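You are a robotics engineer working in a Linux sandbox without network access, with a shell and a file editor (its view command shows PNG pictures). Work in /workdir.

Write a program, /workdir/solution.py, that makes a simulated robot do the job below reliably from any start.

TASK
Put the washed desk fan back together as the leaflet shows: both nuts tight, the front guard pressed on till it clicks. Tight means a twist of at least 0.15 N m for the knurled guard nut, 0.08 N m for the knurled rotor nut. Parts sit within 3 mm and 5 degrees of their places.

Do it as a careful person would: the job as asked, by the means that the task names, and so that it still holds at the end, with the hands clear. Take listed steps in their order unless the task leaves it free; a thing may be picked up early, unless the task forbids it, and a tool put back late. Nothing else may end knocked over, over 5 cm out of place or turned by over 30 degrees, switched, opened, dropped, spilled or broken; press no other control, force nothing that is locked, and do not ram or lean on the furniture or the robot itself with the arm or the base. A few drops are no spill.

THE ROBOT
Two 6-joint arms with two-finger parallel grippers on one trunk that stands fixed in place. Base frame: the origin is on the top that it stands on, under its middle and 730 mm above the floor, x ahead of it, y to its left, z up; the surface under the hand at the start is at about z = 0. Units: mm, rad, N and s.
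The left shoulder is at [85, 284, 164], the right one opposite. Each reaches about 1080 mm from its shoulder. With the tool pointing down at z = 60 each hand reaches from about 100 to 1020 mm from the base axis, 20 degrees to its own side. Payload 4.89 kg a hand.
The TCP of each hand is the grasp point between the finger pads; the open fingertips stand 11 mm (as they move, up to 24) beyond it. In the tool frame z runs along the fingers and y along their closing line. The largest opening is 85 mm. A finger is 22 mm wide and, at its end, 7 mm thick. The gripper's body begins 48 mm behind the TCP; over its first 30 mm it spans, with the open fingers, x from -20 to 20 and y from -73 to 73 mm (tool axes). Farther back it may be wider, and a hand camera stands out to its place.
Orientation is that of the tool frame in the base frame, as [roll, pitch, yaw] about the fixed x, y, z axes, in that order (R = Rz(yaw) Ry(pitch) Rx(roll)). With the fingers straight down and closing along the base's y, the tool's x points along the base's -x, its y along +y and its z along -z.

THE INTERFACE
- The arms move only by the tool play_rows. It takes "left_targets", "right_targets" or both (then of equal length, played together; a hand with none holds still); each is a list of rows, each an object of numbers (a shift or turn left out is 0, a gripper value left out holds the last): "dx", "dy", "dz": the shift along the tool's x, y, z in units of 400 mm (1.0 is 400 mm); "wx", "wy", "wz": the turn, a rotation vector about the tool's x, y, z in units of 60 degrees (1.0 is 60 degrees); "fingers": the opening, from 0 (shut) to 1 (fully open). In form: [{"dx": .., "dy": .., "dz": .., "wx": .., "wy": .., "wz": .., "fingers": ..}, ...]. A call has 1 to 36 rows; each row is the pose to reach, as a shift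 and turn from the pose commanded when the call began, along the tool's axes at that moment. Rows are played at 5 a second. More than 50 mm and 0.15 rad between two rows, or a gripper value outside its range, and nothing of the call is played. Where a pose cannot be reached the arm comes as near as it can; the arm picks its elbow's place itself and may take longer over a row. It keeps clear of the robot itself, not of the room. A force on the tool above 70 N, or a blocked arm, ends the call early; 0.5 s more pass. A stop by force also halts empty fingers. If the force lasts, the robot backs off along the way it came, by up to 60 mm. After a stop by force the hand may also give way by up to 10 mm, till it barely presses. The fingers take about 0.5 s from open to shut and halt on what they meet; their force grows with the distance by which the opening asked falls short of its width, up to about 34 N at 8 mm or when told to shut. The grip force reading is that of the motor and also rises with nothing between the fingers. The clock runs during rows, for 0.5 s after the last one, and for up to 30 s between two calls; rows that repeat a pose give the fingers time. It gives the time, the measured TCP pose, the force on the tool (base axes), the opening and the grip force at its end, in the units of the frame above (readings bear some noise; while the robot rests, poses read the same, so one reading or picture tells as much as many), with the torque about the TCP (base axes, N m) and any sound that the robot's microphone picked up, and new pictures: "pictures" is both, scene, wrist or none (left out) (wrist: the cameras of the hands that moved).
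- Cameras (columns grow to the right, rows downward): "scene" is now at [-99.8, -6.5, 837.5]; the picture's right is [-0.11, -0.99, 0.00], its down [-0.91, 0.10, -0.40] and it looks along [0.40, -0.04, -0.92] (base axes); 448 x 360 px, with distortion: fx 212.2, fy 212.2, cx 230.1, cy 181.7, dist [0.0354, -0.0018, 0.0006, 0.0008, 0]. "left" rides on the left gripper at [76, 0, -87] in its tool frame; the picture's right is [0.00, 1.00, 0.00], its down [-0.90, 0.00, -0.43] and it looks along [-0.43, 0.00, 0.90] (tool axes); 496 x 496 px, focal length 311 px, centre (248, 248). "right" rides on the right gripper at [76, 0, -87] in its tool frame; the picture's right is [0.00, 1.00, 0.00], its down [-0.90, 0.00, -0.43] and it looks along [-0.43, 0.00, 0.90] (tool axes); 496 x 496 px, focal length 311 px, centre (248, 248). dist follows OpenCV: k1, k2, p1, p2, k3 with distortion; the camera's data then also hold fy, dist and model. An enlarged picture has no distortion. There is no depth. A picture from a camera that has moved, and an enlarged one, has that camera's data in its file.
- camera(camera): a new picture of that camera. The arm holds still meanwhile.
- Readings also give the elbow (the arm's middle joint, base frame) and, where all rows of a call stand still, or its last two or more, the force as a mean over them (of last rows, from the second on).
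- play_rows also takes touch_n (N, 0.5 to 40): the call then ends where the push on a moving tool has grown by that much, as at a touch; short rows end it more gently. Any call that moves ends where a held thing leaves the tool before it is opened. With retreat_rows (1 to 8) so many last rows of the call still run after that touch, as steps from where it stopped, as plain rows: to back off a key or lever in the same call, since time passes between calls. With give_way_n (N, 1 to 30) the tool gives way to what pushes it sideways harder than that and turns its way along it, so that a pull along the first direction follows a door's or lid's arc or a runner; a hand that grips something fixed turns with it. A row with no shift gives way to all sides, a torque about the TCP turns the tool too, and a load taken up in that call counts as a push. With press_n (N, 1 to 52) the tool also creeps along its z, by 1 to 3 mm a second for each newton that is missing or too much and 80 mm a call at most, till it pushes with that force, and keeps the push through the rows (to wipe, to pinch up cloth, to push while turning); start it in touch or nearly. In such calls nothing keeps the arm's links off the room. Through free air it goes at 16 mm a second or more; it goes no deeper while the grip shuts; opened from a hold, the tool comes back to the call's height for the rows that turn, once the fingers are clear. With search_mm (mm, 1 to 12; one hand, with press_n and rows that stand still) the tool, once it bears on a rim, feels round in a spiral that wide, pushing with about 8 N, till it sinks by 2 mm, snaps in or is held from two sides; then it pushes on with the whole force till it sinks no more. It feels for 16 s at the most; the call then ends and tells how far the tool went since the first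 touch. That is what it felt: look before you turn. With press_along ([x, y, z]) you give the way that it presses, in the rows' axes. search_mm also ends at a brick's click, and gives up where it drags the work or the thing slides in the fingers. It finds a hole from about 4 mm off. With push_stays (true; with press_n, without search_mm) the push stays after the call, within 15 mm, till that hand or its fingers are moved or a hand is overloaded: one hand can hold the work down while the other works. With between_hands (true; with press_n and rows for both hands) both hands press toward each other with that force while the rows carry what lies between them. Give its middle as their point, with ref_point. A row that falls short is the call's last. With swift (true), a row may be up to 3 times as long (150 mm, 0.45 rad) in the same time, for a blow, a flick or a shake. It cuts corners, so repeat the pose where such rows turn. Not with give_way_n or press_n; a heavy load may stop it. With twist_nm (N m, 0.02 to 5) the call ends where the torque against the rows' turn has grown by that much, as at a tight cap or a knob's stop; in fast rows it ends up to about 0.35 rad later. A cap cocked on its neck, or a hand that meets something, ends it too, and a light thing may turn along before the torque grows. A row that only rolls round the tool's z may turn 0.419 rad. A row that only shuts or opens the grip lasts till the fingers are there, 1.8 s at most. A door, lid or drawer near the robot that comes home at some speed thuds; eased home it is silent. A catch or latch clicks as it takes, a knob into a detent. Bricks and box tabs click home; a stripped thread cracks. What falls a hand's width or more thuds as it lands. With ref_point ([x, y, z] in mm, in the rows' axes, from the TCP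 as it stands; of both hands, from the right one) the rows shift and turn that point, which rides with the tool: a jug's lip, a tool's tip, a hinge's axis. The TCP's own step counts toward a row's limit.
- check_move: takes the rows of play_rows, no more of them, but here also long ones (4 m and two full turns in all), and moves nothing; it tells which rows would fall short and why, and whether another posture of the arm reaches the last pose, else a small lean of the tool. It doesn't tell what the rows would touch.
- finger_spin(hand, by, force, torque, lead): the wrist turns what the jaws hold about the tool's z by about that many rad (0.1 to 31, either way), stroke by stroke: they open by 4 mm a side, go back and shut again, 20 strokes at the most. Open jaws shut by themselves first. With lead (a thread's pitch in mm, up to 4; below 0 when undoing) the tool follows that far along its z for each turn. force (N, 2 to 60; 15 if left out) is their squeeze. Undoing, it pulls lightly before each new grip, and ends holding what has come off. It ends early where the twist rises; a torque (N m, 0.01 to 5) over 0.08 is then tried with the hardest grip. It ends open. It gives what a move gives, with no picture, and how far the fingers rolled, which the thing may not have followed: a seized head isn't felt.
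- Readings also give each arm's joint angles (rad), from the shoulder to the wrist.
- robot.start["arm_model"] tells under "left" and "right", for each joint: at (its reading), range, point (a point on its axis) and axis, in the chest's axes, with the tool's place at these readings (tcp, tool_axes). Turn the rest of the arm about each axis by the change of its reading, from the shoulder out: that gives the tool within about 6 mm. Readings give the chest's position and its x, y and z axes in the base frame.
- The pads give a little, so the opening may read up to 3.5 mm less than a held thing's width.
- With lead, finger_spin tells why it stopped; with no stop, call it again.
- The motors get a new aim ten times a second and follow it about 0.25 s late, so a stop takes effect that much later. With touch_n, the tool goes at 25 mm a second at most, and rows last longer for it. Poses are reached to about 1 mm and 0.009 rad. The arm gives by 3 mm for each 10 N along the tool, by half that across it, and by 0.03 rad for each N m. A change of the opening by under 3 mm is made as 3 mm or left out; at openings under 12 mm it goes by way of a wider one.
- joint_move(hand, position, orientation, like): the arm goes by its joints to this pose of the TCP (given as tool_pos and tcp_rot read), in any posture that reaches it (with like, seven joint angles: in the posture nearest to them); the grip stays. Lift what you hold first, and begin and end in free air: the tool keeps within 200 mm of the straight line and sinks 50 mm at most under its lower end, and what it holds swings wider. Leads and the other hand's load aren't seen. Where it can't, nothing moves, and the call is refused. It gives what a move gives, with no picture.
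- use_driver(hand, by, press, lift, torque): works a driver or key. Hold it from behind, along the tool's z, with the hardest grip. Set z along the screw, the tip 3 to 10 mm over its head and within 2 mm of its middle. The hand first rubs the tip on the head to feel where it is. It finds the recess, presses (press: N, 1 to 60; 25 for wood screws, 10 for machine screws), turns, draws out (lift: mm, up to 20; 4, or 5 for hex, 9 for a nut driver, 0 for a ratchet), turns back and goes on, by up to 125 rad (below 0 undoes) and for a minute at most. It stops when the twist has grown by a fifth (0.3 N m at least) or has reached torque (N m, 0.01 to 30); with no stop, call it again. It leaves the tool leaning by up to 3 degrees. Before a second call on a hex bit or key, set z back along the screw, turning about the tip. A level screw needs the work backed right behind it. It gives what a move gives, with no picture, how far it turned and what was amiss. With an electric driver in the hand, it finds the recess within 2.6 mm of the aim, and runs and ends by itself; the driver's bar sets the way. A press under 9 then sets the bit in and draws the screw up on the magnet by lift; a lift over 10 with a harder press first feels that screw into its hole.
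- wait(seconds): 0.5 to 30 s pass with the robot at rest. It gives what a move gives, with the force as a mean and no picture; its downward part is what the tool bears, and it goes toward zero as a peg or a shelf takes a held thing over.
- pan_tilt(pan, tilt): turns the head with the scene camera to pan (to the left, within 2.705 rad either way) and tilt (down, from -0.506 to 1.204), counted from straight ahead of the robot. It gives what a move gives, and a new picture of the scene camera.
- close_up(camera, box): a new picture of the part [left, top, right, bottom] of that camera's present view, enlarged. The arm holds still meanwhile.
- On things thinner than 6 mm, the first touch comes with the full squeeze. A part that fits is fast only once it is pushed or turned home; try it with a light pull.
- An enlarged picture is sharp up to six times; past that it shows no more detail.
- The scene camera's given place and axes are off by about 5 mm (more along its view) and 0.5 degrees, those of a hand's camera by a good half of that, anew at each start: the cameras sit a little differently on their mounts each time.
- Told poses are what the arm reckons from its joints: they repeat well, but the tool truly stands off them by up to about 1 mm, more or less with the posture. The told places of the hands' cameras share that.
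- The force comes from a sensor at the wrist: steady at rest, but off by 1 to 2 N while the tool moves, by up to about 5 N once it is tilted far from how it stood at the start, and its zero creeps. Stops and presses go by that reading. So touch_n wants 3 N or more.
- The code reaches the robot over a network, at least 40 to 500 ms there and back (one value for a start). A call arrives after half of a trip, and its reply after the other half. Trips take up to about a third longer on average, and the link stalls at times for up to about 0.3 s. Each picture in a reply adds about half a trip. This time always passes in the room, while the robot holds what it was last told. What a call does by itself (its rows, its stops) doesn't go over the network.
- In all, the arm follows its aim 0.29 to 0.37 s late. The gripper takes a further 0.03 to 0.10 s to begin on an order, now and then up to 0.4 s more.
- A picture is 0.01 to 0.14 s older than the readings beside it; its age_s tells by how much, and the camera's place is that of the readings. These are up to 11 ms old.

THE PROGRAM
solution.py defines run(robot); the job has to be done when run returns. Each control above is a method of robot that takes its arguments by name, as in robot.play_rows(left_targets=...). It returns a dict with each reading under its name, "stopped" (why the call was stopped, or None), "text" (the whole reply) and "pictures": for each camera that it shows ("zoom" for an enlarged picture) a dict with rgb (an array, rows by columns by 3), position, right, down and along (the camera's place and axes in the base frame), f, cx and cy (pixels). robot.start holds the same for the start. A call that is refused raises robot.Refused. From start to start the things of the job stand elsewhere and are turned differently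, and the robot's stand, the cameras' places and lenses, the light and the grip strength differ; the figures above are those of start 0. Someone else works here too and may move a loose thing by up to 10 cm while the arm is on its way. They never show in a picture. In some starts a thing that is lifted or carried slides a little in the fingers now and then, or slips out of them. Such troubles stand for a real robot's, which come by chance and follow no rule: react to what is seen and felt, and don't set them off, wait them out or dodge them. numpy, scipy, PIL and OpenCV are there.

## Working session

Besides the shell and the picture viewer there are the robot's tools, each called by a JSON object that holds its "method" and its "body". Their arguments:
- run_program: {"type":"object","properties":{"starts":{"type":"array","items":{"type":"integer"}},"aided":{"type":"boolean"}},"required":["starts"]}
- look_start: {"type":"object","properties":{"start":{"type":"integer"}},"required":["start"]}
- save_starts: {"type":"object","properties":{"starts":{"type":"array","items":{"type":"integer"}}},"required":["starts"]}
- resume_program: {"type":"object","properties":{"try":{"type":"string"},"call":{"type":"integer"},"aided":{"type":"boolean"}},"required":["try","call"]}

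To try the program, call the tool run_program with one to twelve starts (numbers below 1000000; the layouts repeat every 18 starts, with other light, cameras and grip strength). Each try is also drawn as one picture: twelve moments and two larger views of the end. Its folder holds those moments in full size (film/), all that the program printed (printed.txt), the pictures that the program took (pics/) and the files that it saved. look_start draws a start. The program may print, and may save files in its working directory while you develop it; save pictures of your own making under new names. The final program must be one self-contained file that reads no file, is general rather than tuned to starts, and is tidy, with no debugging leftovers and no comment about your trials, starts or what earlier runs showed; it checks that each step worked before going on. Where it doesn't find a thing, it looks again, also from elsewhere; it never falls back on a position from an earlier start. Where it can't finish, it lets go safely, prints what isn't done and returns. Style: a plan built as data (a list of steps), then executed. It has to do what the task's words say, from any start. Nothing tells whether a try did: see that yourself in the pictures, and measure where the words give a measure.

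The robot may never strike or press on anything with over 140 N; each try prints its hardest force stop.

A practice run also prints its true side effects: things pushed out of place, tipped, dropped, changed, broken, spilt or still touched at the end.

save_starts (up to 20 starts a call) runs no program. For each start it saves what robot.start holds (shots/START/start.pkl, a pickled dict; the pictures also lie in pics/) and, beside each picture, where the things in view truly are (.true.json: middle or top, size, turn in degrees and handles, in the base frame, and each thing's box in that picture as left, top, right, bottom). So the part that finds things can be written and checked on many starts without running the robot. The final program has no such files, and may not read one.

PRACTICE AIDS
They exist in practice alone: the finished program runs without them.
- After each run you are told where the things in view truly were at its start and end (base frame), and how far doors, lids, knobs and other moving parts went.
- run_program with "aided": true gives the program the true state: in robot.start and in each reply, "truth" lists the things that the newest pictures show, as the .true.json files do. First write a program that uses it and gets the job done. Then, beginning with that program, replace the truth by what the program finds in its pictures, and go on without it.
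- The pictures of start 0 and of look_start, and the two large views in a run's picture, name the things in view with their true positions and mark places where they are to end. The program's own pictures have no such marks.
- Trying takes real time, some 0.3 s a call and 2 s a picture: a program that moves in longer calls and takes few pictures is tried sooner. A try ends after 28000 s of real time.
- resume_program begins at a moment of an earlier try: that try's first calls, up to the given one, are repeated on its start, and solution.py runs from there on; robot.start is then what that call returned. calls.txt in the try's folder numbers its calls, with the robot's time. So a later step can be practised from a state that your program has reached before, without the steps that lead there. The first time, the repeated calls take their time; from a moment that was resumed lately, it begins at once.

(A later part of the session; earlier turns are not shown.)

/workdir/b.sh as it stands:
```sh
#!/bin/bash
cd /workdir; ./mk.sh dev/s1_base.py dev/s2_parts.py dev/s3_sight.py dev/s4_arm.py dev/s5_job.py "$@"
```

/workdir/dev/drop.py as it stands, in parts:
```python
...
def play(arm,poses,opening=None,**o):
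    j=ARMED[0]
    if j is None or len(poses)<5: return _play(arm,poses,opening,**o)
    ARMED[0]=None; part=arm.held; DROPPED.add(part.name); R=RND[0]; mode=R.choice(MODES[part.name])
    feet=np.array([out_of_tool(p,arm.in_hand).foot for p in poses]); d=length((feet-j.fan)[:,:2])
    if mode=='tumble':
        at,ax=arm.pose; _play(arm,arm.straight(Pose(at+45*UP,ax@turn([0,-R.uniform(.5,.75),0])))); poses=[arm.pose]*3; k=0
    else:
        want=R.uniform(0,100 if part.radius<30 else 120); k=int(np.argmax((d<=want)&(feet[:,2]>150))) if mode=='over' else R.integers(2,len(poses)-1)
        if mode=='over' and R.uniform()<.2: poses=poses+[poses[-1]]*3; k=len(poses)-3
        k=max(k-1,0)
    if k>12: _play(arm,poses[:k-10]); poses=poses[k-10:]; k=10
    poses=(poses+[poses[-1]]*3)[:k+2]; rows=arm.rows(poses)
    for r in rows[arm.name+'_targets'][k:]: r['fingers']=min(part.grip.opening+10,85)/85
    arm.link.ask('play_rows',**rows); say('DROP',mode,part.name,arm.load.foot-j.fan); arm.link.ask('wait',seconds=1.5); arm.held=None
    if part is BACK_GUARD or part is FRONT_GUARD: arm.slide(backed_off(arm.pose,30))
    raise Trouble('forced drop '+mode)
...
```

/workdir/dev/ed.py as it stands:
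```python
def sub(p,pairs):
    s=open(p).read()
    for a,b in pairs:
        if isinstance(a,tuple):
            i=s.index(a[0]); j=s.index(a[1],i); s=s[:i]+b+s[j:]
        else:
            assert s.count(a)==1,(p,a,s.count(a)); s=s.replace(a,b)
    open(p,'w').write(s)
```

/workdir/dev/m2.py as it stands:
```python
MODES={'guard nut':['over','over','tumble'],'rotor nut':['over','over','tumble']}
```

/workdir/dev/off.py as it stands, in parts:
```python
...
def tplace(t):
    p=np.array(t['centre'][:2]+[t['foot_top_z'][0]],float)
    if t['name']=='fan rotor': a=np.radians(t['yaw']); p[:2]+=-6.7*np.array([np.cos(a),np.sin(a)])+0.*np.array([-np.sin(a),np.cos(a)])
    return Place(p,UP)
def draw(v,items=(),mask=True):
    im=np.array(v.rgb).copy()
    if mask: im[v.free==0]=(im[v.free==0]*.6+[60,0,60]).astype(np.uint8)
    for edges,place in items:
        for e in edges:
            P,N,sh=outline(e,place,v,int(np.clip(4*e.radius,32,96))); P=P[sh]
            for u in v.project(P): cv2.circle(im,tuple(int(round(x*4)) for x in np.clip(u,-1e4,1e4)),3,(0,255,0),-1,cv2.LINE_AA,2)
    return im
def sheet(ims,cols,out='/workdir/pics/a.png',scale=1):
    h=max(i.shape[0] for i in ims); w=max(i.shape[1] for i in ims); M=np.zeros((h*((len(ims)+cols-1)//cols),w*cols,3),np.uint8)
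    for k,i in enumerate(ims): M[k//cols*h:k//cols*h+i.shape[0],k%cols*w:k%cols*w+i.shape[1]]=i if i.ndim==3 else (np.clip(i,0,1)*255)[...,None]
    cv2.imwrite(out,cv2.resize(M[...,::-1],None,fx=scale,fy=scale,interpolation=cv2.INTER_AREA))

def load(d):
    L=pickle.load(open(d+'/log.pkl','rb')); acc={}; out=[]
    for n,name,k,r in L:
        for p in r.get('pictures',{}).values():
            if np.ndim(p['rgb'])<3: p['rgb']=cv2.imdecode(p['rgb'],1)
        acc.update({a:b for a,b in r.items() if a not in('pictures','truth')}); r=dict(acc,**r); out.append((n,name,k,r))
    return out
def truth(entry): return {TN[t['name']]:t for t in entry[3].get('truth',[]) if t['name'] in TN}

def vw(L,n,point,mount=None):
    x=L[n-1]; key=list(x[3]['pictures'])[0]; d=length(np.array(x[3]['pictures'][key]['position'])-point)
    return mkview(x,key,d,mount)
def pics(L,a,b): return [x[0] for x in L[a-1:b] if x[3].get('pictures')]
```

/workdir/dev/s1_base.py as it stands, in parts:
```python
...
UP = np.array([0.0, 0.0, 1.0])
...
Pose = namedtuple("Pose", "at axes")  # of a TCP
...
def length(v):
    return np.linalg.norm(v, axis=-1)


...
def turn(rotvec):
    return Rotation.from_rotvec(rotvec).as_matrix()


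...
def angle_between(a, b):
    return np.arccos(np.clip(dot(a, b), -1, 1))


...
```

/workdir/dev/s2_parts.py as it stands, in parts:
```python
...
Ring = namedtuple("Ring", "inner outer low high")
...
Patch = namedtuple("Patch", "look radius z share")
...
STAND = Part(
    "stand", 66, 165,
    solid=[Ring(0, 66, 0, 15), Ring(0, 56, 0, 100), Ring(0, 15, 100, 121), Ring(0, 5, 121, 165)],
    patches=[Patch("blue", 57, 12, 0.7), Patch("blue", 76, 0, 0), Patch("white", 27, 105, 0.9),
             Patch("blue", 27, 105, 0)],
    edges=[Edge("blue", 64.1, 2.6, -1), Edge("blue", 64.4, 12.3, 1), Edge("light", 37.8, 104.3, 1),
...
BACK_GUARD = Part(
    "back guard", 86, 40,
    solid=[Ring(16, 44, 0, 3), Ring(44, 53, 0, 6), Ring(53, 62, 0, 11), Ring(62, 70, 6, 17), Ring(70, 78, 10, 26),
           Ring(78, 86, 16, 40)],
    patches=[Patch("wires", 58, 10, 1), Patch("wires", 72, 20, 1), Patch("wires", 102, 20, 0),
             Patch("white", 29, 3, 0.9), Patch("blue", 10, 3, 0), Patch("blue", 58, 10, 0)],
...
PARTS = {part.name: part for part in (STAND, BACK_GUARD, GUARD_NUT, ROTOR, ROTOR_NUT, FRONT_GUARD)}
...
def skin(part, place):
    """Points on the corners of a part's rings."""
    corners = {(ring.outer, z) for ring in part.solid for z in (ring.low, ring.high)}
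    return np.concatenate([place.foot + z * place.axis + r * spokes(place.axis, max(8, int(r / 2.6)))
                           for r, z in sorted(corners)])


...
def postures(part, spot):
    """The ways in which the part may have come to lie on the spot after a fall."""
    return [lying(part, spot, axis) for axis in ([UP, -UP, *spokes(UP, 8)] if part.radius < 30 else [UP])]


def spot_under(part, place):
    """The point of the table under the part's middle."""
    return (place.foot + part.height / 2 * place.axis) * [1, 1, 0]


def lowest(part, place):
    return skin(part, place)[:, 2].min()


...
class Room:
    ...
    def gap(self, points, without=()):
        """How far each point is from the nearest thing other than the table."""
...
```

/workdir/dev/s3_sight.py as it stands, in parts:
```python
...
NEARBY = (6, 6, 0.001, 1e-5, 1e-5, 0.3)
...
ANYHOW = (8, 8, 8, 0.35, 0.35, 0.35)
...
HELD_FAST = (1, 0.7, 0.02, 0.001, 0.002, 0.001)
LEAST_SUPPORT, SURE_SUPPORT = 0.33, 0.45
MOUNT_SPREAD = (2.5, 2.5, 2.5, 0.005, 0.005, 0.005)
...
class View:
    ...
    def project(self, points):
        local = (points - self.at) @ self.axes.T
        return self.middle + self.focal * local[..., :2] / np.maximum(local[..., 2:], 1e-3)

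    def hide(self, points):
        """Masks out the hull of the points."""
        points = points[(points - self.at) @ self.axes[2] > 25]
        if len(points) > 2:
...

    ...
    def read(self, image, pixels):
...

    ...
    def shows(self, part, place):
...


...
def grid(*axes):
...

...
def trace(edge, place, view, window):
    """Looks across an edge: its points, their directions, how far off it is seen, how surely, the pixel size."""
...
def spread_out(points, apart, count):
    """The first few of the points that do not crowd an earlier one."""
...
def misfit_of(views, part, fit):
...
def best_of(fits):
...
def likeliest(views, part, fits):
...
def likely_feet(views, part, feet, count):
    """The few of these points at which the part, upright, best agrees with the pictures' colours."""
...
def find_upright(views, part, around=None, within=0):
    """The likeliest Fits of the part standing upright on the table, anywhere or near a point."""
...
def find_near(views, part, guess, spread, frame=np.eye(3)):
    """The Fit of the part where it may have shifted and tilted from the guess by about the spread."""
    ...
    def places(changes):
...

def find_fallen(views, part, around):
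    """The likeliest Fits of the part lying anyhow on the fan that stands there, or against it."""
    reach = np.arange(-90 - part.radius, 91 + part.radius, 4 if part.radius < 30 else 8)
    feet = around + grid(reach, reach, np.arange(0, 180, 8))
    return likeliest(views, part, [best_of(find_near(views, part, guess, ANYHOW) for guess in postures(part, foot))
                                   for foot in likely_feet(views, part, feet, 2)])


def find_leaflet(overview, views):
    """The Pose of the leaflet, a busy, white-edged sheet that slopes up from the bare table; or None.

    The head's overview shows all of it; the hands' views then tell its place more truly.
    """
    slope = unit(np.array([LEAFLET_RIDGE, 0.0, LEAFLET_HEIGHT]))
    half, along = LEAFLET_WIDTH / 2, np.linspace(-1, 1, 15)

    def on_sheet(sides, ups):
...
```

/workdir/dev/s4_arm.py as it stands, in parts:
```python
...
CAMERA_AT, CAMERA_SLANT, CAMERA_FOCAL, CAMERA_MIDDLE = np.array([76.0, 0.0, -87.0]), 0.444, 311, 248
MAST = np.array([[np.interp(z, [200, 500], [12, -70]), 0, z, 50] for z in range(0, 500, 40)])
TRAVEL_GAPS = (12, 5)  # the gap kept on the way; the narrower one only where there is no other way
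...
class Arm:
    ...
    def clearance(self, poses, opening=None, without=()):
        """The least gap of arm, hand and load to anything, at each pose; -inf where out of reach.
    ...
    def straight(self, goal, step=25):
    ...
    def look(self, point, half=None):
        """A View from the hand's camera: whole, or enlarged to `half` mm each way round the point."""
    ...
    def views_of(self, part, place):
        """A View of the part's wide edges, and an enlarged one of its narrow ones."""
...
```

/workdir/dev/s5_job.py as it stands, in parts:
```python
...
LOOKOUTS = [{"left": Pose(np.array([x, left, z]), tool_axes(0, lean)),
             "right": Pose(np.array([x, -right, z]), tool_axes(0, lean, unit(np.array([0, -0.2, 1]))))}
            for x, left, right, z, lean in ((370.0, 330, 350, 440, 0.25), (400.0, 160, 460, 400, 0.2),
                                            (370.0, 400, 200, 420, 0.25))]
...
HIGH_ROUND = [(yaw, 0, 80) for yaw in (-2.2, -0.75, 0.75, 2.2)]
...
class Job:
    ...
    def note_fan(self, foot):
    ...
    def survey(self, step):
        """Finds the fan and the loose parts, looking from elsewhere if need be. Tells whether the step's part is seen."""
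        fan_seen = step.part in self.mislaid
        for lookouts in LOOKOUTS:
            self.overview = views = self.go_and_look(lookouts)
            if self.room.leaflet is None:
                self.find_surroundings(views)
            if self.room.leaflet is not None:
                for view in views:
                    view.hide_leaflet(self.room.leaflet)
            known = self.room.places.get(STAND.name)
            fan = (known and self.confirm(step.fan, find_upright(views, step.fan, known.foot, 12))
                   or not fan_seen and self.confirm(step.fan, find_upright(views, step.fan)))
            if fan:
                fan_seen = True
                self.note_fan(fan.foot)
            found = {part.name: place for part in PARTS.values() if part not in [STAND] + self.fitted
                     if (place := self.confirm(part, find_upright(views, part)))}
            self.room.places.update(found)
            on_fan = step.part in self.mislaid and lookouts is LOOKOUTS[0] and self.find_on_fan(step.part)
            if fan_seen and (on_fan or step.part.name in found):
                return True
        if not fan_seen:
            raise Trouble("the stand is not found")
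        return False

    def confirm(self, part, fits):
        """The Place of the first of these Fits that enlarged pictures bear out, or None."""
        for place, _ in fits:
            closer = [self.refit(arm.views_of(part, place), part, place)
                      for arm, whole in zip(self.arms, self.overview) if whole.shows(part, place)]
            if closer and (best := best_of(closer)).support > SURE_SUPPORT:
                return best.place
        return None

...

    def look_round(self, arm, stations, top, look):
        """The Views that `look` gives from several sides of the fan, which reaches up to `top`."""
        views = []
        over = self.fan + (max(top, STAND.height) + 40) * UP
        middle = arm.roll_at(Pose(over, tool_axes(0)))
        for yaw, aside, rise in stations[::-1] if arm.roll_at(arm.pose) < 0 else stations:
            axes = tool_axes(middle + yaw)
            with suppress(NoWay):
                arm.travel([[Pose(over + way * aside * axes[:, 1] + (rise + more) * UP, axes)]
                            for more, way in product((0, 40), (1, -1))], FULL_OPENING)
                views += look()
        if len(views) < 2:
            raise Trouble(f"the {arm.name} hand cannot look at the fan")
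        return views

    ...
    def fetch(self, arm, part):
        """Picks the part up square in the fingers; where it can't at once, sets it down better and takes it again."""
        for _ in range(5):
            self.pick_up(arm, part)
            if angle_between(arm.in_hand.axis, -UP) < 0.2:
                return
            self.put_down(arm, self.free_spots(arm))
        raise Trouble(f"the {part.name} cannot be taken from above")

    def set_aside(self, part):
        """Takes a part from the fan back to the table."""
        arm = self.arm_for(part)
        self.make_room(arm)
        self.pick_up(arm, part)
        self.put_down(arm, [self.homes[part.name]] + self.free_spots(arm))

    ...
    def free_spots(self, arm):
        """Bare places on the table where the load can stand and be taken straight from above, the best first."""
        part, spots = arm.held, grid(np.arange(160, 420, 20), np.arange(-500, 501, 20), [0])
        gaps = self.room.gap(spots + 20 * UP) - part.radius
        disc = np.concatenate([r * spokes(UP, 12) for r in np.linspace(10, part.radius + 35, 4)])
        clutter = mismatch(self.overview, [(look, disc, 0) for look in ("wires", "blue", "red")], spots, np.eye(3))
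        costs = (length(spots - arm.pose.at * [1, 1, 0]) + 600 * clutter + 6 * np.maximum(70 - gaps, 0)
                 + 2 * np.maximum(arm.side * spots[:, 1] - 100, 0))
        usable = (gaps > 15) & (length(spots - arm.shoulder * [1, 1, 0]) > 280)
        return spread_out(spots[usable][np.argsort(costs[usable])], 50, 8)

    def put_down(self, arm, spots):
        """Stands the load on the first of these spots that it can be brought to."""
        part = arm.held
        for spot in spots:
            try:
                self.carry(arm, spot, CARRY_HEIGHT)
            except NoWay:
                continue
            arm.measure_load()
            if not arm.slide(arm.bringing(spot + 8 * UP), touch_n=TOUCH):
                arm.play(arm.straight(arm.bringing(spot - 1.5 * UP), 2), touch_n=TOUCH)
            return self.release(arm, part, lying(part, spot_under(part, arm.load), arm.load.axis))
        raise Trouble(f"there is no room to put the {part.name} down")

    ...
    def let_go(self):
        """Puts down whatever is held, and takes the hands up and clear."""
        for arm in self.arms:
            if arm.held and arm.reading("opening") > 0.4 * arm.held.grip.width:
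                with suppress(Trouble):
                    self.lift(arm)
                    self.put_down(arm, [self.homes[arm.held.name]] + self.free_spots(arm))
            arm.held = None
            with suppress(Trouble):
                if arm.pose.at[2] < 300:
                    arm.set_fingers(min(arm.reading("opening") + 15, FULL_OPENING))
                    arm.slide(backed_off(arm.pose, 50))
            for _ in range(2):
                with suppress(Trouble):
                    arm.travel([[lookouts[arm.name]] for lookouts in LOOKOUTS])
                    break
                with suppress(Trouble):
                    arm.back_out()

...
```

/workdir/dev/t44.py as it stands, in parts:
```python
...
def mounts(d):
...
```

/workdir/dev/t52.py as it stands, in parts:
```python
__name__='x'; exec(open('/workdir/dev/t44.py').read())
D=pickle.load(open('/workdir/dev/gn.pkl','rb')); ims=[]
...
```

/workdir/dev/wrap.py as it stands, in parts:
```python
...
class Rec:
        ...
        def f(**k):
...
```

View /workdir/pics/a.png

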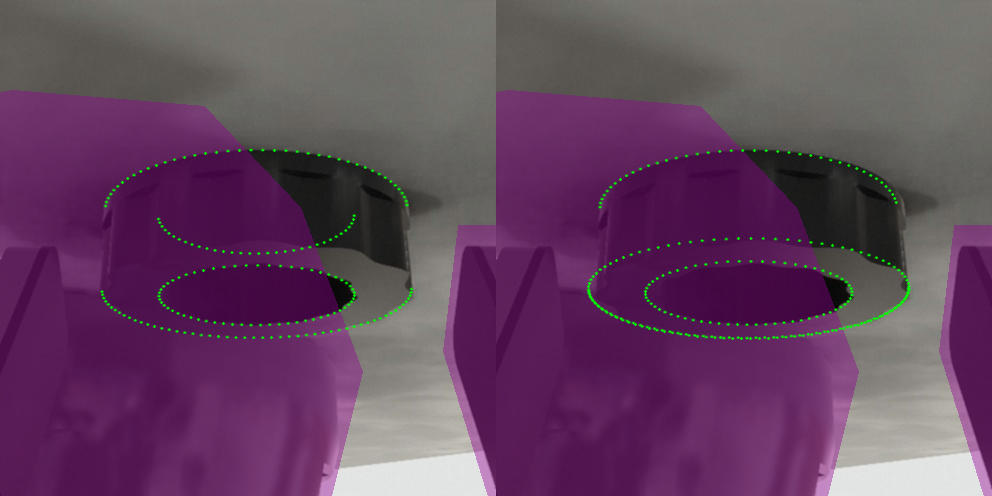

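```bash
cd /workdir && ls runs | sed 's/_start.*//' | uniq -c | tail -14 | tr '\n' ' '; echo; for f in runs/02[5-9]_*/trace.txt runs/03[0-2]_*/trace.txt; do grep -H -E "! (carry|put_on|take_hold|lift|attempt|put_down|lower).*(left the|not seen in|leaves|held)" $f | grep -v "! attempt" | awk -F: '{k=$1; split($2,a,"]"); if (a[1]!=p) print; p=a[1]}' | sed 's/runs.//; s/.trace.txt//; s/  */ /g' | cut -c1-130; done
```

```text
      1 020       1 021       4 022       3 023       3 024       1 025       1 026       1 027      12 028       1 029       8 030      10 031       8 032       1 033 
028_start47:[126 t146] ! carry the guard nut left the fingers
028_start48:[125 t195] ! carry the guard nut left the fingers
028_start48:[176 t282] ! carry the guard nut left the fingers
028_start51:[134 t156] ! carry the guard nut left the fingers
028_start55:[72 t79] ! carry the back guard left the fingers
028_start55:[243 t506] ! carry the rotor left the fingers
030_start44:[96 t94] ! put_on the back guard is not seen in the fingers
030_start46:[143 t185] ! carry the guard nut left the fingers
030_start46:[415 t952] ! carry the front guard left the fingers
030_start48:[144 t176] ! put_on the back guard is not seen in the fingers
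030_start50:[399 t661] ! carry the rotor left the fingers
031_start56:[299 t517] ! carry the rotor nut left the fingers
031_start61:[386 t934] ! carry the front guard left the fingers
031_start63:[220 t488] ! carry the rotor left the fingers
031_start63:[310 t627] ! carry the rotor nut left the fingers
032_start58:[593 t1249] ! carry the front guard left the fingers
032_start63:[245 t383] ! carry the guard nut left the fingers
032_start64:[299 t570] ! carry the rotor left the fingers
032_start64:[650 t1237] ! lift the front guard left the fingers
```

```bash
cd /workdir && cat > dev/t53.py <<'E'
exec(open('/workdir/dev/off.py').read())
import re
for d in sorted(glob.glob('/workdir/runs/028_*')+glob.glob('/workdir/runs/03[0-9]_*')):
    if not os.path.exists(d+'/trace.txt'): continue
    ev=[(int(m.group(1)),m.group(2)) for l in open(d+'/trace.txt') if (m:=re.match(r'\[(\d+).*! (?:carry|lift) the (.*) left the',l))]
    if not ev: continue
    L=pickle.load(open(d+'/log.pkl','rb'))
    for n,part in ev:
        x=L[n-1]; h='left' if 'left_targets' in x[2] else 'right'; T={}
        for e in L[:n]: T.update(truth(e))
        fan=np.array(T['stand']['centre']); p=np.array(x[3][h+'_tool_pos'])
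        after=next((truth(e)[part] for e in L[n:] if part in truth(e)),None)
        print(d[-11:],n,part,'rows',len(x[2][h+'_targets']),(x[3]['stopped'] or '')[:18],'z',p[2].round(),'r',length((p-fan)[:2]).round(),'->',after and (after['tilt'],after['centre'][2],length((np.array(after['centre'])-fan)[:2]).round()),x[3].get('heard'))
E
python3 dev/t53.py; cat /tmp/dry0.txt
```

```text
028_start47 126 guard nut rows 17 stopped in row 17  z 60.0 r 197.0 -> (0, 7.0, np.float64(217.0)) None
028_start48 125 guard nut rows 24 stopped in row 4 ( z 59.0 r 292.0 -> (0, 7.0, np.float64(335.0)) None
028_start48 176 guard nut rows 21 stopped in row 13  z 212.0 r 181.0 -> (0, 7.0, np.float64(202.0)) thud
028_start51 134 guard nut rows 23 stopped in row 12  z 173.0 r 216.0 -> (0, 7.0, np.float64(219.0)) None
028_start55 72 back guard rows 20 stopped in row 7 ( z 174.0 r 182.0 -> (0, 20.0, np.float64(180.0)) None
028_start55 243 rotor rows 10 stopped in row 4 ( z 76.0 r 374.0 -> (0, 13.0, np.float64(402.0)) None
030_start46 143 guard nut rows 10 stopped in row 5 ( z 51.0 r 243.0 -> (0, 7.0, np.float64(278.0)) None
030_start46 415 front guard rows 16 stopped in row 6 ( z 229.0 r 192.0 -> (0, 30.0, np.float64(184.0)) thud
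030_start50 399 rotor rows 24 stopped in row 8 ( z 76.0 r 305.0 -> (0, 13.0, np.float64(348.0)) None
031_start56 299 rotor nut rows 23 stopped in row 18  z 214.0 r 106.0 -> (90, 16.0, np.float64(185.0)) thud
031_start61 386 front guard rows 16 stopped in row 5 ( z 201.0 r 200.0 -> (0, 30.0, np.float64(200.0)) None
031_start63 220 rotor rows 24 stopped in row 4 ( z 106.0 r 405.0 -> (0, 13.0, np.float64(433.0)) None
031_start63 310 rotor nut rows 24 stopped in row 10  z 64.0 r 199.0 -> (180, 10.0, np.float64(208.0)) None
032_start58 593 front guard rows 16 stopped in row 5 ( z 195.0 r 192.0 -> (0, 30.0, np.float64(192.0)) None
032_start63 245 guard nut rows 18 stopped in row 15  z 50.0 r 176.0 -> (180, 7.0, np.float64(185.0)) None
032_start64 299 rotor rows 24 stopped in row 11  z 77.0 r 237.0 -> (0, 13.0, np.float64(284.0)) None
032_start64 650 front guard rows 3 stopped in row 3 ( z 104.0 r 215.0 -> (0, 30.0, np.float64(217.0)) None
3 0 cpu10 |back gu |guard n detour9(1s) |rotor |rotor n |front g
4 0 cpu21 |back gu detour7(2s) |guard n detour8(0s) |rotor |rotor n |front g
6 0 cpu13 |back gu |guard n detour7(0s) |rotor |rotor n |front g
```

```bash
cd /workdir && sed -n '158,190p' runs/032_start65/trace.txt | cut -c1-170; cat > dev/t54.py <<'E'
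exec(open('/workdir/dev/off.py').read())
L=load('/workdir/runs/032_start65')
for x in L[305:312]: print(x[0],x[1],x[3]['left_opening'],x[3]['left_finger_force'],x[3]['left_tool_pos'],x[3]['left_force'],x[3]['stopped'])
sheet([L[n-1][3]['pictures']['zoom']['rgb'] for n in (294,301,307,323)],4,scale=.6)
E
python3 dev/t54.py
```

```text
[259 t379]    < refit guard nut [266.2 160.6  13. ] 180.0deg s0.55 (next 0.54 0deg) d0.37 T[265. 161.   7.] tilt 180 yaw -7.0 cpu2.4
[262 t392]    < travel left [282.  187.3  48.4] lean 45 yaw 59 
[263 t392]    < refit guard nut [266.5 160.5  13. ] 180.0deg s0.64 (next 0.53 0deg) d0.33 T[265. 161.   7.] tilt 180 yaw -7.0 cpu2.2
[265 t397]    < refit guard nut [266.4 160.9  13. ] 180.0deg s0.63 (next 0.56 0deg) d0.44 T[265. 161.   7.] tilt 180 yaw -7.0 cpu2.0
[269 t405]   > lift left
[271 t407]    < find_near guard nut [278.5 182.7  38.2] 179.4deg s0.64 d0.13 T[277. 182.  31.] tilt 180 yaw -8.0
[271 t407]   < measure_load in hand [-3.1 -0.6 15. ] [-40.7  -0.2] open 47.7 
[271 t407]   > put_down left
[271 t407]    > carry left [266.4 160.9   0. ] 35
[274 t416]     < travel left [272.1 179.3  67.4] lean 45 yaw -106 
[275 t416]     < find_near guard nut [269.3 168.3  58.1] 91.6deg s0.87 d0.07 T[267. 161.  58.] tilt 90 yaw 164.0
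[275 t416]    < measure_load in hand [-1.6  0.2 14.2] [-39.3   1.9] open 47.7 
[277 t421]    stop stopped in row 6 (left hand): the force on the tool changed by as much [270.9 178.4  32.5] [-0.4, 1.6, 3.6] yaw 71.9
[277 t421]    > release left guard nut [268.3 167.3  24. ] 90.0deg
[279 t424]  > measure_fan left guard nut
[282 t430]   < travel left [255.5  63.2 205. ] lean 0 yaw -128 
[287 t438]   < travel left [255.5  63.2 205. ] lean 0 yaw 44 
[289 t438]   < find_near stand [256.7  63.7   0. ] 0.0deg s0.70 d0.46 T[256.  64.   0.] tilt 0 yaw 177.0
[289 t438]  > take_hold left guard nut
[293 t450]   < travel left [272.3 183.4  65.8] lean 18 yaw -104 
[294 t450]   < refit guard nut [285.6 148.2  24. ] 90.0deg s0.64 (next 0.48 0deg) d0.19 T[287. 154.  24.] tilt 90 yaw 165.0 cpu2.2
[296 t455]   < travel left [297.5 195.1  55.1] lean 45 yaw -104 
[297 t455]   < refit guard nut [285.6 149.6  24. ] 90.0deg s0.74 (next 0.73 90deg) d0.18 T[287. 154.  24.] tilt 90 yaw 165.0 cpu2.4
[300 t465]   < travel left [306.3 193.4  55.1] lean 45 yaw 65 
[301 t465]   < refit guard nut [289.3 159.7  24. ] 90.0deg s0.62 (next 0.56 90deg) d0.47 T[287. 154.  24.] tilt 90 yaw 165.0 cpu2.5
[304 t478]   < travel left [293.7 175.8  65.8] lean 18 yaw -105 
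[305 t478]   < refit guard nut [289.  159.6  24. ] 90.0deg s0.64 (next 0.57 90deg) d0.40 T[287. 154.  24.] tilt 90 yaw 165.0 cpu2.4
[307 t484]   < refit guard nut [288.9 159.5  24. ] 90.0deg s0.64 (next 0.58 90deg) d0.24 T[287. 154.  24.] tilt 90 yaw 165.0 cpu2.5
[311 t493]  > lift left
[313 t494]   < find_near guard nut [291.4 167.4  54.8] 91.4deg s0.75 d0.17 T[290. 163.  56.] tilt 90 yaw 166.0
[313 t494]  < measure_load in hand [-2.8  0.5 12.7] [-54.5  -0.1] open 46.2 
[313 t494]  > put_down left
[313 t494]   > carry left [260. 220.   0.] 35
306 play_rows 62.5 0.0 [291.5, 166.5, 35.3] [0.5, 1.7, 1.6] None
307 close_up 62.5 0.0 [291.5, 166.5, 35.3] [0.5, 1.7, 1.6] None
308 play_rows 62.5 0.0 [290.7, 166.7, 34.4] [-0.4, 0.9, 1.2] None
309 play_rows 62.5 0.0 [291.9, 165.7, 35.6] [0.7, 3.3, 1.1] None
310 play_rows 62.5 0.0 [291.4, 166.1, 34.9] [0.8, 3.2, 1.8] None
311 play_rows 46.2 36.6 [290.8, 166.5, 35.0] [0.7, 3.4, 1.5] None
312 play_rows 46.2 36.5 [293.2, 176.1, 67.8] [-0.4, 0.8, 1.3] None
```

View /workdir/pics/a.png

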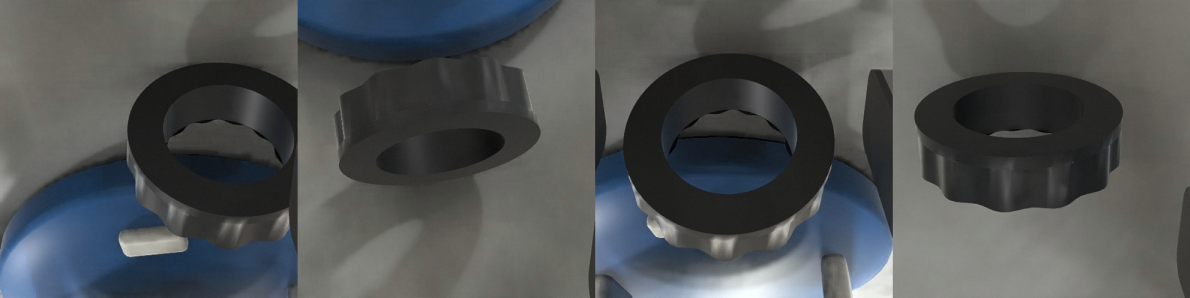

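```bash
cd /workdir && sed -n '190,216p' runs/032_start65/trace.txt | cut -c1-170; grep -n "did not shut" runs/032_*/trace.txt | head; cat /tmp/dry0.txt
```

```text
[313 t494]   > carry left [260. 220.   0.] 35
[315 t499]    < travel left [271.1 226.9  70.2] lean 18 yaw -150 
[316 t499]    < find_near guard nut [263.1 222.5  57.4] 91.1deg s0.80 d0.26 T[259. 221.  59.] tilt 90 yaw 120.0
[316 t499]   < measure_load in hand [-4.9 -0.2 14.7] [-54.1  -0.2] open 46.2 
[318 t504]   > release left guard nut [265.2 223.3  24. ] 90.0deg
[320 t507]  > take_hold left guard nut
[322 t509]   < travel left [253.4 216.6  67.9] lean 0 yaw -150 
[323 t509]   < refit guard nut [265.7 226.3  24. ] 90.0deg s0.65 (next 0.61 90deg) d0.38 T[260. 223.  24.] tilt 90 yaw 120.0 cpu2.5
[326 t516]   < travel left [246.7 215.5  67.4] lean 9 yaw -150 
[327 t516]   < refit guard nut [265.3 226.1  24. ] 90.0deg s0.73 (next 0.66 90deg) d0.50 T[260. 223.  24.] tilt 90 yaw 120.0 cpu2.3
[328 t519]   stop stopped in row 1 (left hand): the force on the tool changed by as much [247.6 215.3  67.1] [0.1, 0.9, -0.2] yaw 30.2
[331 t522]   < travel left [246.4 215.2  67.4] lean 9 yaw -150 
[332 t522]   < refit guard nut [265.4 226.2  24. ] 90.0deg s0.70 (next 0.65 90deg) d0.49 T[260. 223.  24.] tilt 90 yaw 120.0 cpu2.2
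[333 t526]   stop stopped in row 1 (left hand): the force on the tool changed by as much [247.2 215.5  67.8] [0.2, 0.4, -0.3] yaw 30.0
[336 t529]   < travel left [246.5 215.4  67.4] lean 9 yaw -150 
[337 t529]   < refit guard nut [265.6 226.3  24. ] 90.0deg s0.69 (next 0.64 90deg) d0.50 T[260. 223.  24.] tilt 90 yaw 120.0 cpu2.2
[338 t534]   stop stopped in row 2 (left hand): the force on the tool changed by as much [247.4 216.2  55.4] [0.2, 3.2, -0.2] yaw 29.6
[341 t536]   < travel left [246.6 215.5  67.4] lean 9 yaw -150 
[342 t536]   < refit guard nut [265.3 226.3  24. ] 90.0deg s0.71 (next 0.65 90deg) d0.50 T[260. 223.  24.] tilt 90 yaw 120.0 cpu2.3
[343 t541]   stop stopped in row 2 (left hand): the force on the tool changed by as much [248.6 216.2  54.1] [0.2, 0.6, -0.2] yaw 29.7
[346 t544]   < travel left [246.4 215.5  67.4] lean 9 yaw -150 
[347 t544]   < refit guard nut [265.6 226.4  24. ] 90.0deg s0.71 (next 0.65 90deg) d0.50 T[260. 223.  24.] tilt 90 yaw 120.0 cpu2.1
[348 t548]   stop stopped in row 1 (left hand): the force on the tool changed by as much [247.9 215.8  65.5] [0.3, 0.7, -0.5] yaw 30.0
[349 t549]  ! take_hold the fingers do not get round the guard nut
[349 t549] ! attempt the fingers do not get round the guard nut
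[349 t549] > let_go 
[354 t560]  < travel left [370. 330. 440.] lean 14 yaw -0 
runs/032_start63/trace.txt:366:[554 t887]   ! take_hold the fingers did not shut on the guard nut
runs/032_start63/trace.txt:367:[554 t887]  ! set_aside the fingers did not shut on the guard nut
runs/032_start63/trace.txt:368:[554 t887] ! attempt the fingers did not shut on the guard nut
runs/032_start63/trace.txt:494:[741 t1198]   ! take_hold the fingers did not shut on the guard nut
runs/032_start63/trace.txt:495:[741 t1198]  ! set_aside the fingers did not shut on the guard nut
runs/032_start63/trace.txt:496:[741 t1198] ! attempt the fingers did not shut on the guard nut
runs/032_start63/trace.txt:564:[847 t1368]   ! take_hold the fingers did not shut on the guard nut
runs/032_start63/trace.txt:565:[847 t1368]  ! set_aside the fingers did not shut on the guard nut
runs/032_start63/trace.txt:566:[847 t1368] ! attempt the fingers did not shut on the guard nut
runs/032_start65/trace.txt:238:[391 t625]   ! take_hold the fingers did not shut on the guard nut
3 0 cpu10 |back gu |guard n detour9(1s) |rotor |rotor n |front g
4 0 cpu21 |back gu detour7(2s) |guard n detour8(0s) |rotor |rotor n |front g
6 0 cpu13 |back gu |guard n detour7(0s) |rotor |rotor n |front g
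8 0 cpu6 |back gu detour8(0s) |guard n |rotor |rotor n |front g
10 0 cpu9 |back gu |guard n detour6(0s) |rotor |rotor n |front g
14 0 cpu5 |back gu detour8(0s) |guard n |rotor |rotor n |front g
```

```bash
cd /workdir && cat > dev/t55.py <<'E'
__name__='x'; exec(open('/workdir/dev/t44.py').read())
d='/workdir/runs/032_start65'; L=load(d); m=mounts(d)
ims=[]
for n in pics(L,166,193):
    x=L[n-1]; cam=x[2].get('camera'); 
    if cam is None: continue
    v=vw(L,n,np.array([260,100,0.]),m.get(cam)); im=draw(v); u=v.project(np.array([265,161,7.])); cv2.circle(im,(int(np.clip(u[0],-999,999)),int(np.clip(u[1],-999,999))),5,(255,0,0),1)
    cv2.putText(im,f'{n} {cam}',(3,20),0,.7,(255,0,0),2); ims.append(im)
print(len(ims)); sheet(ims[:2]+ims[-10:],4,scale=.7)
E
python3 dev/t55.py
```

```text
15
```

View /workdir/pics/a.png

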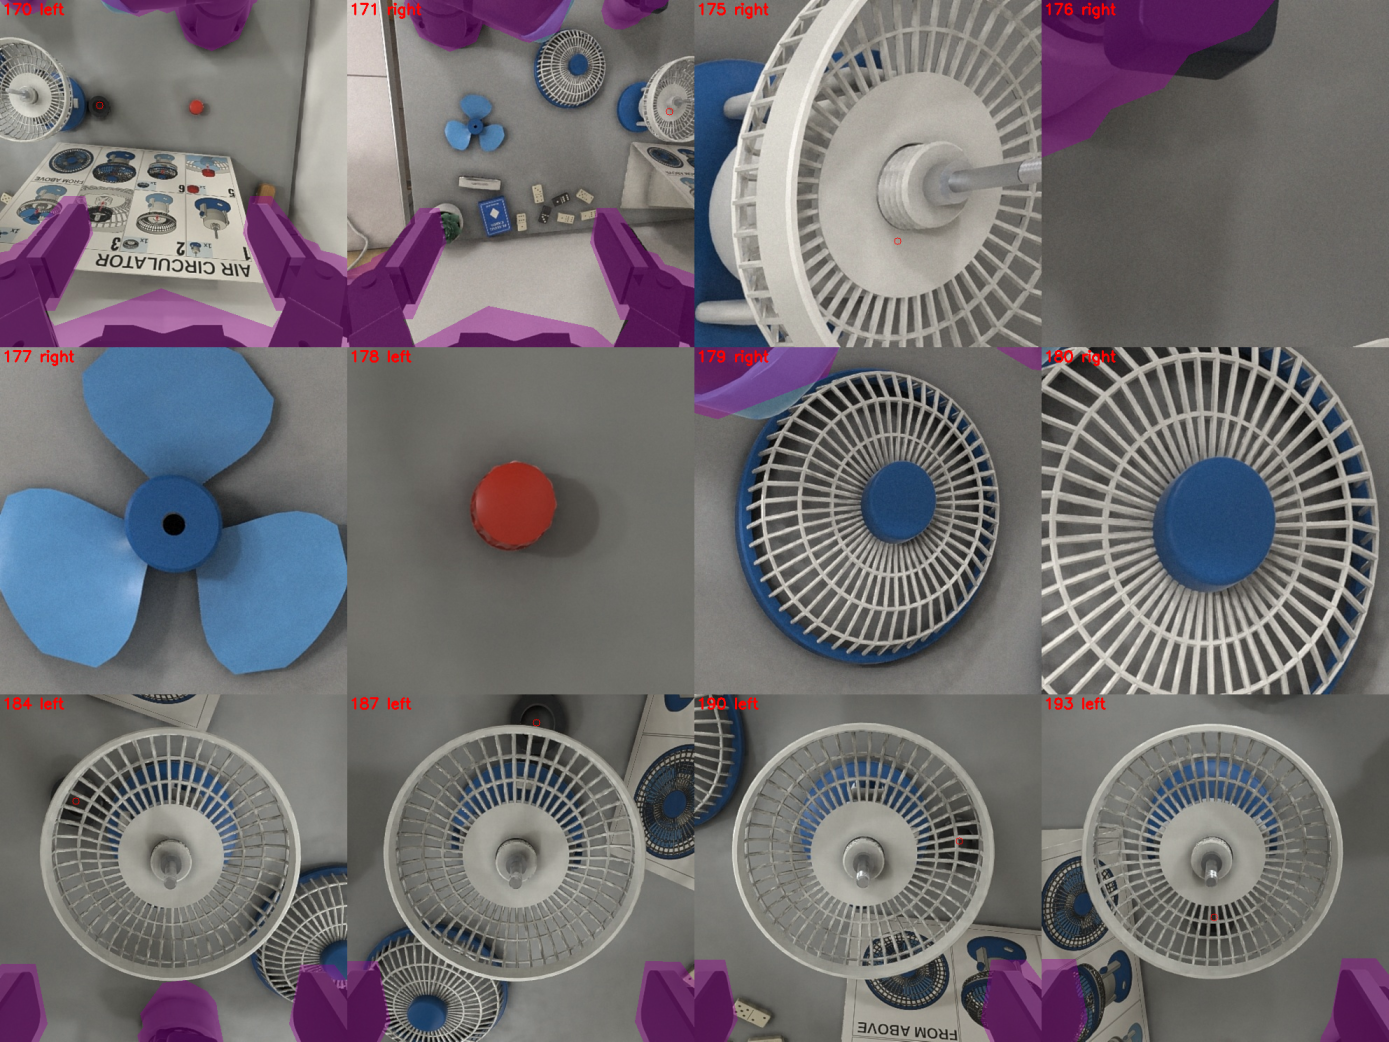

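```bash
cd /workdir && cat > dev/t56.py <<'E'
__name__='x'; exec(open('/workdir/dev/t44.py').read())
d='/workdir/runs/032_start65'; L=load(d); m=mounts(d); ims=[]
G=grid(np.arange(150,-150,-1.),np.arange(250,-250,-1.),[0]).reshape(300,500,3)
for n in (170,171):
  for z in (0,):
    v=vw(L,n,np.array([0,0,0.])); u=v.project(G+z*UP).astype(np.float32)
    im=cv2.remap(np.clip(np.array(v.rgb)*2.2,0,255).astype(np.uint8),u[...,0],u[...,1],1)
    for k in range(0,500,50): im[:,k]=[255,0,0] if k==250 else [0,120,0]
    for k in range(0,300,50): im[k]=[255,0,0] if k==150 else [0,120,0]
    ims.append(im)
v=vw(L,176,np.array([0,0,0.])); u=v.project(G).astype(np.float32); im=cv2.remap(np.clip(np.array(v.rgb)*2.2,0,255).astype(np.uint8),u[...,0],u[...,1],1)
for k in range(0,500,50): im[:,k]=[255,0,0] if k==250 else [0,120,0]
for k in range(0,300,50): im[k]=[255,0,0] if k==150 else [0,120,0]
sheet(ims[1:]+[im],2)
E
python3 dev/t56.py
```

```text
(no output)
```

View /workdir/pics/a.png

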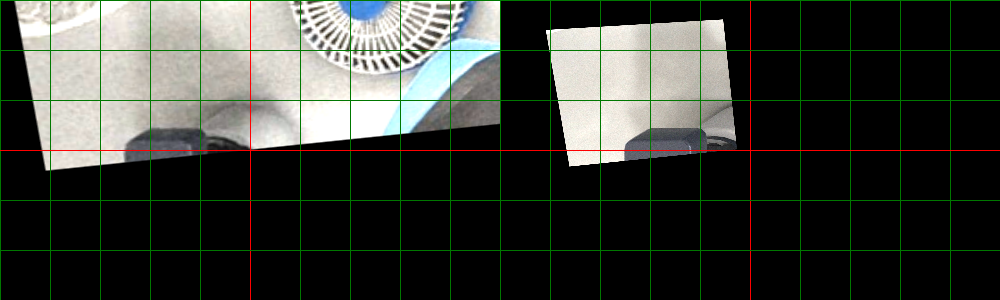

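```bash
cd /workdir && cat > dev/t56.py <<'E'
__name__='x'; exec(open('/workdir/dev/t44.py').read())
ims=[]
G=grid(np.arange(100,-100,-1.),np.arange(220,-220,-1.),[0]).reshape(200,440,3)
for s in (56,57,58,60,62,63):
    L=load(f'/workdir/runs/032_start{s}'); best=None
    for x in L:
        if x[1]=='camera':
            v=vw(L,x[0],np.array([0,0,0.])); u=v.project(G).astype(np.float32); sc=((u>0)&(u<495)).all(-1).mean()
            if best is None or sc>best[0]: best=(sc,v,u)
    sc,v,u=best
    im=cv2.remap(np.clip(np.array(v.rgb)*1.8,0,255).astype(np.uint8),u[...,0],u[...,1],1)
    im[:,220]=im[100]=[255,0,0]; ims.append(im)
sheet(ims,3)
E
python3 dev/t56.py
```

```text
(no output)
```

View /workdir/pics/a.png

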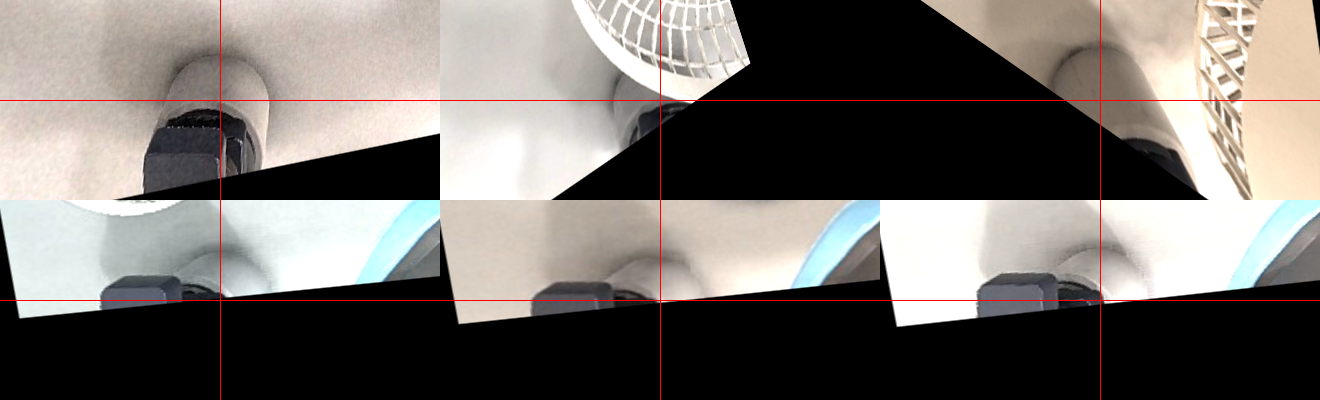

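```bash
cd /workdir && python3 - <<'E'
exec(open('dev/ed.py').read())
sub('dev/s4_arm.py',[('for z in range(0, 500, 40)])','for z in range(0, 500, 40)] + [[45, 0, 115, 46]])')])
sub('dev/s2_parts.py',[(('    solid=[Ring(16, 44, 0, 3)','    patches=[Patch("wires", 58, 10, 1)'),'    solid=[Ring(16, 68, 0, 3), Ring(68, 78, 6, 26), Ring(78, 86, 16, 40)],\n')])
sub('dev/s3_sight.py',[('LEAST_SUPPORT, SURE_SUPPORT = 0.33, 0.45','LEAST_SUPPORT, FAIR_SUPPORT, SURE_SUPPORT = 0.33, 0.45, 0.62'),
(('def find_fallen(','def find_leaflet'),'''def find_fallen(views, part, fan):
    """The likeliest Fits of the part lying anyhow on the fan that stands there."""
    reach = np.arange(-BACK_GUARD.radius, BACK_GUARD.radius, 4 if part.radius < 30 else 8)
    offsets = grid(reach, reach, np.arange(96, 180, 6))
    feet = likely_feet(views, part, fan + offsets[length(offsets[:, :2]) < BACK_GUARD.radius], 2)
    fits = [best_of(find_near(views, part, guess, ANYHOW) for guess in postures(part, foot)) for foot in feet]
    return likeliest(views, part, [fit for fit in fits if fit.support > LEAST_SUPPORT
                                   and length(spot_under(part, fit.place) - fan) < BACK_GUARD.radius])


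''')])
sub('dev/s5_job.py',[
(('            if fan:\n','        if not fan_seen:'),'''            if fan:
                fan_seen = True
                self.note_fan(fan.place.foot)
            if fan_seen and self.find_loose_parts(step.part, lookouts is LOOKOUTS[0]):
                return True
'''),
(('    def confirm(','    def look_round('),'''    def find_loose_parts(self, wanted, on_fan_too):
        """Looks for the parts on the table; for the wanted one, if it may have fallen, also on the fan."""
        fan = np.concatenate([skin(part, self.room.places[part.name]) for part in [STAND] + self.fitted])
        for view in self.overview:
            view.hide(fan[fan[:, 2] > 30])
        found = {part.name: fit for part in PARTS.values() if part not in [STAND] + self.fitted
                 if (fit := self.confirm(part, find_upright(self.overview, part)))}
        self.room.places.update({name: fit.place for name, fit in found.items()})
        doubtful = wanted.name not in found or found[wanted.name].support < SURE_SUPPORT
        return doubtful and on_fan_too and wanted in self.mislaid and self.find_on_fan(wanted) or wanted.name in found

    def confirm(self, part, fits):
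        """The first of these Fits that enlarged pictures surely bear out, else the best that they fairly do, or None."""
        closer = []
        for place, _ in fits:
            closer += [self.refit(arm.views_of(part, place), part, place)
                       for arm, whole in zip(self.arms, self.overview) if whole.shows(part, place)]
            if closer and best_of(closer).support > SURE_SUPPORT:
                break
        return best_of(closer) if closer and best_of(closer).support > FAIR_SUPPORT else None

    def refit(self, views, part, place):
        """The Fit of a part close to that place. On the table, a mislaid one is also tried other ways up."""
        fit = find_near(views, part, place, NEARBY)
        if part in self.mislaid and abs(lowest(part, place)) < 2:
            other = best_of(find_near(views, part, guess, NEARBY) for guess in postures(part, spot_under(part, place)))
            if other.support > fit.support + 0.08:
                return other
        return fit

    def find_on_fan(self, part):
        """Looks for a mislaid part on the fan. Tells whether it is there."""
        arm = self.arms[int(self.fan[1] < 0)]
        views = self.look_round(arm, HIGH_ROUND, self.top, lambda: [arm.look(self.fan + 120 * UP, 105 + part.radius)])
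        fits = find_fallen(views, part, self.fan)
        if fits:
            self.room.places[part.name] = fits[0].place
        return bool(fits)

'''),
('''        part, spots = arm.held, grid(np.arange(160, 420, 20), np.arange(-500, 501, 20), [0])
        gaps = self.room.gap(spots + 20 * UP) - part.radius
''','''        part, spots = arm.held, grid(np.arange(160, 420, 20), np.arange(-500, 501, 20), [0])
        gaps = np.minimum(self.room.gap(spots + 20 * UP), self.room.gap(spots + 130 * UP))
'''),
('6 * np.maximum(70 - gaps, 0)','6 * np.maximum(150 - gaps, 0)'),
('usable = (gaps > 15)','usable = (gaps > part.radius + 15)'),
('''        return spread_out(spots[usable][np.argsort(costs[usable])], 50, 8)''','''        return spread_out(spots[usable][np.argsort(costs[usable])], 50, 8) + [self.homes[part.name]]'''),
('''    def put_down(self, arm, spots):
        """Stands the load on the first of these spots that it can be brought to."""
        part = arm.held
        for spot in spots:''','''    def put_down(self, arm):
        """Stands the load on the first free spot that it can be brought to."""
        part = arm.held
        for spot in self.free_spots(arm):'''),
('self.put_down(arm, self.free_spots(arm))','self.put_down(arm)'),
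('self.put_down(arm, [self.homes[part.name]] + self.free_spots(arm))','self.put_down(arm)'),
('self.put_down(arm, [self.homes[arm.held.name]] + self.free_spots(arm))','self.put_down(arm)'),
])
E
cat > dev/t57.py <<'E'
__name__='x'; exec(open('/workdir/dev/t44.py').read())
for d in sorted(glob.glob('/workdir/runs/032_start*')):
    L=load(d); m=mounts(d); done=set()
    for l in open(d+'/trace.txt'):
        g=re.match(r'\[(\d+).*< find_fallen (guard nut|rotor nut)',l)
        if not g: continue
        n=int(g.group(1)); part=PARTS[g.group(2)]; T={}
        for e in L[:n]: T.update(truth(e))
        key=(part.name,tuple(T[part.name]['centre']))
        if key in done: continue
        done.add(key); fan=tplace(T['stand']).foot
        ns=pics(L,n-16,n)[-4:]; v=[vw(L,k,fan+120*UP,m.get(L[k-1][2]['camera'])) for k in ns]; t0=time.time()
        F=find_fallen(v,part,fan)
        print(d[-2:],n,part.name,np.array(T[part.name]['centre'])-fan,T[part.name]['tilt'],'->',[f'{f.place.foot-fan} {np.degrees(angle_between(f.place.axis,UP)):.0f} s{f.support:.2f} d{misfit_of(v,part,f):.2f}' for f in F],f'{time.time()-t0:.0f}s')
E
python3 dev/t57.py; cat /tmp/dry0.txt | grep -E "NOWAY|FAIL"
```

```text
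56 196 guard nut [-66.  19.  19.] 35 -> [] 0s
57 208 guard nut [ 86. 254.   7.] 0 -> [] 0s
57 437 rotor nut [ 80. 369.  10.] 0 -> [] 0s
58 194 guard nut [ 59. 104.   7.] 0 -> [] 0s
58 493 rotor nut [182. 348.  10.] 0 -> [] 0s
60 196 guard nut [99. 85.  7.] 180 -> [] 0s
60 390 rotor nut [ 58. 413.  10.] 0 -> [] 0s
62 182 guard nut [ 15.  41. 115.] 0 -> ['[ 14.99  40.82 108.58] 2 s0.59 d0.24', '[ 15.01  40.71 108.64] 4 s0.55 d0.24'] 20s
63 192 guard nut [-85.  45.   7.] 180 -> [] 0s
63 278 guard nut [-185.   10.    7.] 180 -> [] 0s
64 204 guard nut [ 62. 107.   7.] 0 -> [] 0s
64 537 rotor nut [ 59.  58. 155.] 0 -> ['[ 57.93  57.92 145.39] 1 s0.89 d0.11', '[ 57.97  57.93 145.37] 1 s0.89 d0.11'] 18s
65 193 guard nut [ 9. 97.  7.] 180 -> ['[ 11.3   63.85 113.14] 158 s0.38 d0.59'] 10s
65 381 guard nut [  3. 161.  24.] 90 -> [] 0s
```

```bash
cd /workdir && python3 - <<'E'
exec(open('dev/ed.py').read())
sub('dev/s3_sight.py',[('[fit for fit in fits if fit.support > LEAST_SUPPORT\n','[fit for fit in fits if fit.support > FAIR_SUPPORT\n')])
sub('dev/drop.py',[("at,ax=arm.pose; _play(arm,arm.straight(Pose(at+45*UP,ax@turn([0,-R.uniform(.5,.75),0])))); poses=[arm.pose]*3; k=0",
"at,ax=arm.pose; ok=[g for s in (-1,1) for g in [Pose(at+R.uniform(40,70)*UP,ax@turn([0,s*R.uniform(.6,.85),0]))] if arm.clearance(arm.straight(g)).min()>3]; ok and _play(arm,arm.straight(ok[0])); poses=[arm.pose]*3; k=0")])
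E
cat /tmp/dry0.txt | tail -5; ./b.sh dev/wrap.py dev/m2.py dev/drop.py; grep -n SURE_SUPPORT dev/s*.py | cut -c1-120
```

```text
4 0 cpu21 |back gu detour7(2s) |guard n detour8(0s) |rotor |rotor n |front g
6 0 cpu13 |back gu |guard n detour7(0s) |rotor |rotor n |front g
8 0 cpu6 |back gu detour8(0s) |guard n |rotor |rotor n |front g
10 0 cpu9 |back gu |guard n detour6(0s) |rotor |rotor n |front g
14 0 cpu5 |back gu detour8(0s) |guard n |rotor |rotor n |front g
dev/s3_sight.py:14:LEAST_SUPPORT, FAIR_SUPPORT, SURE_SUPPORT = 0.33, 0.45, 0.62
dev/s5_job.py:95:        doubtful = wanted.name not in found or found[wanted.name].support < SURE_SUPPORT
dev/s5_job.py:104:            if closer and best_of(closer).support > SURE_SUPPORT:
```

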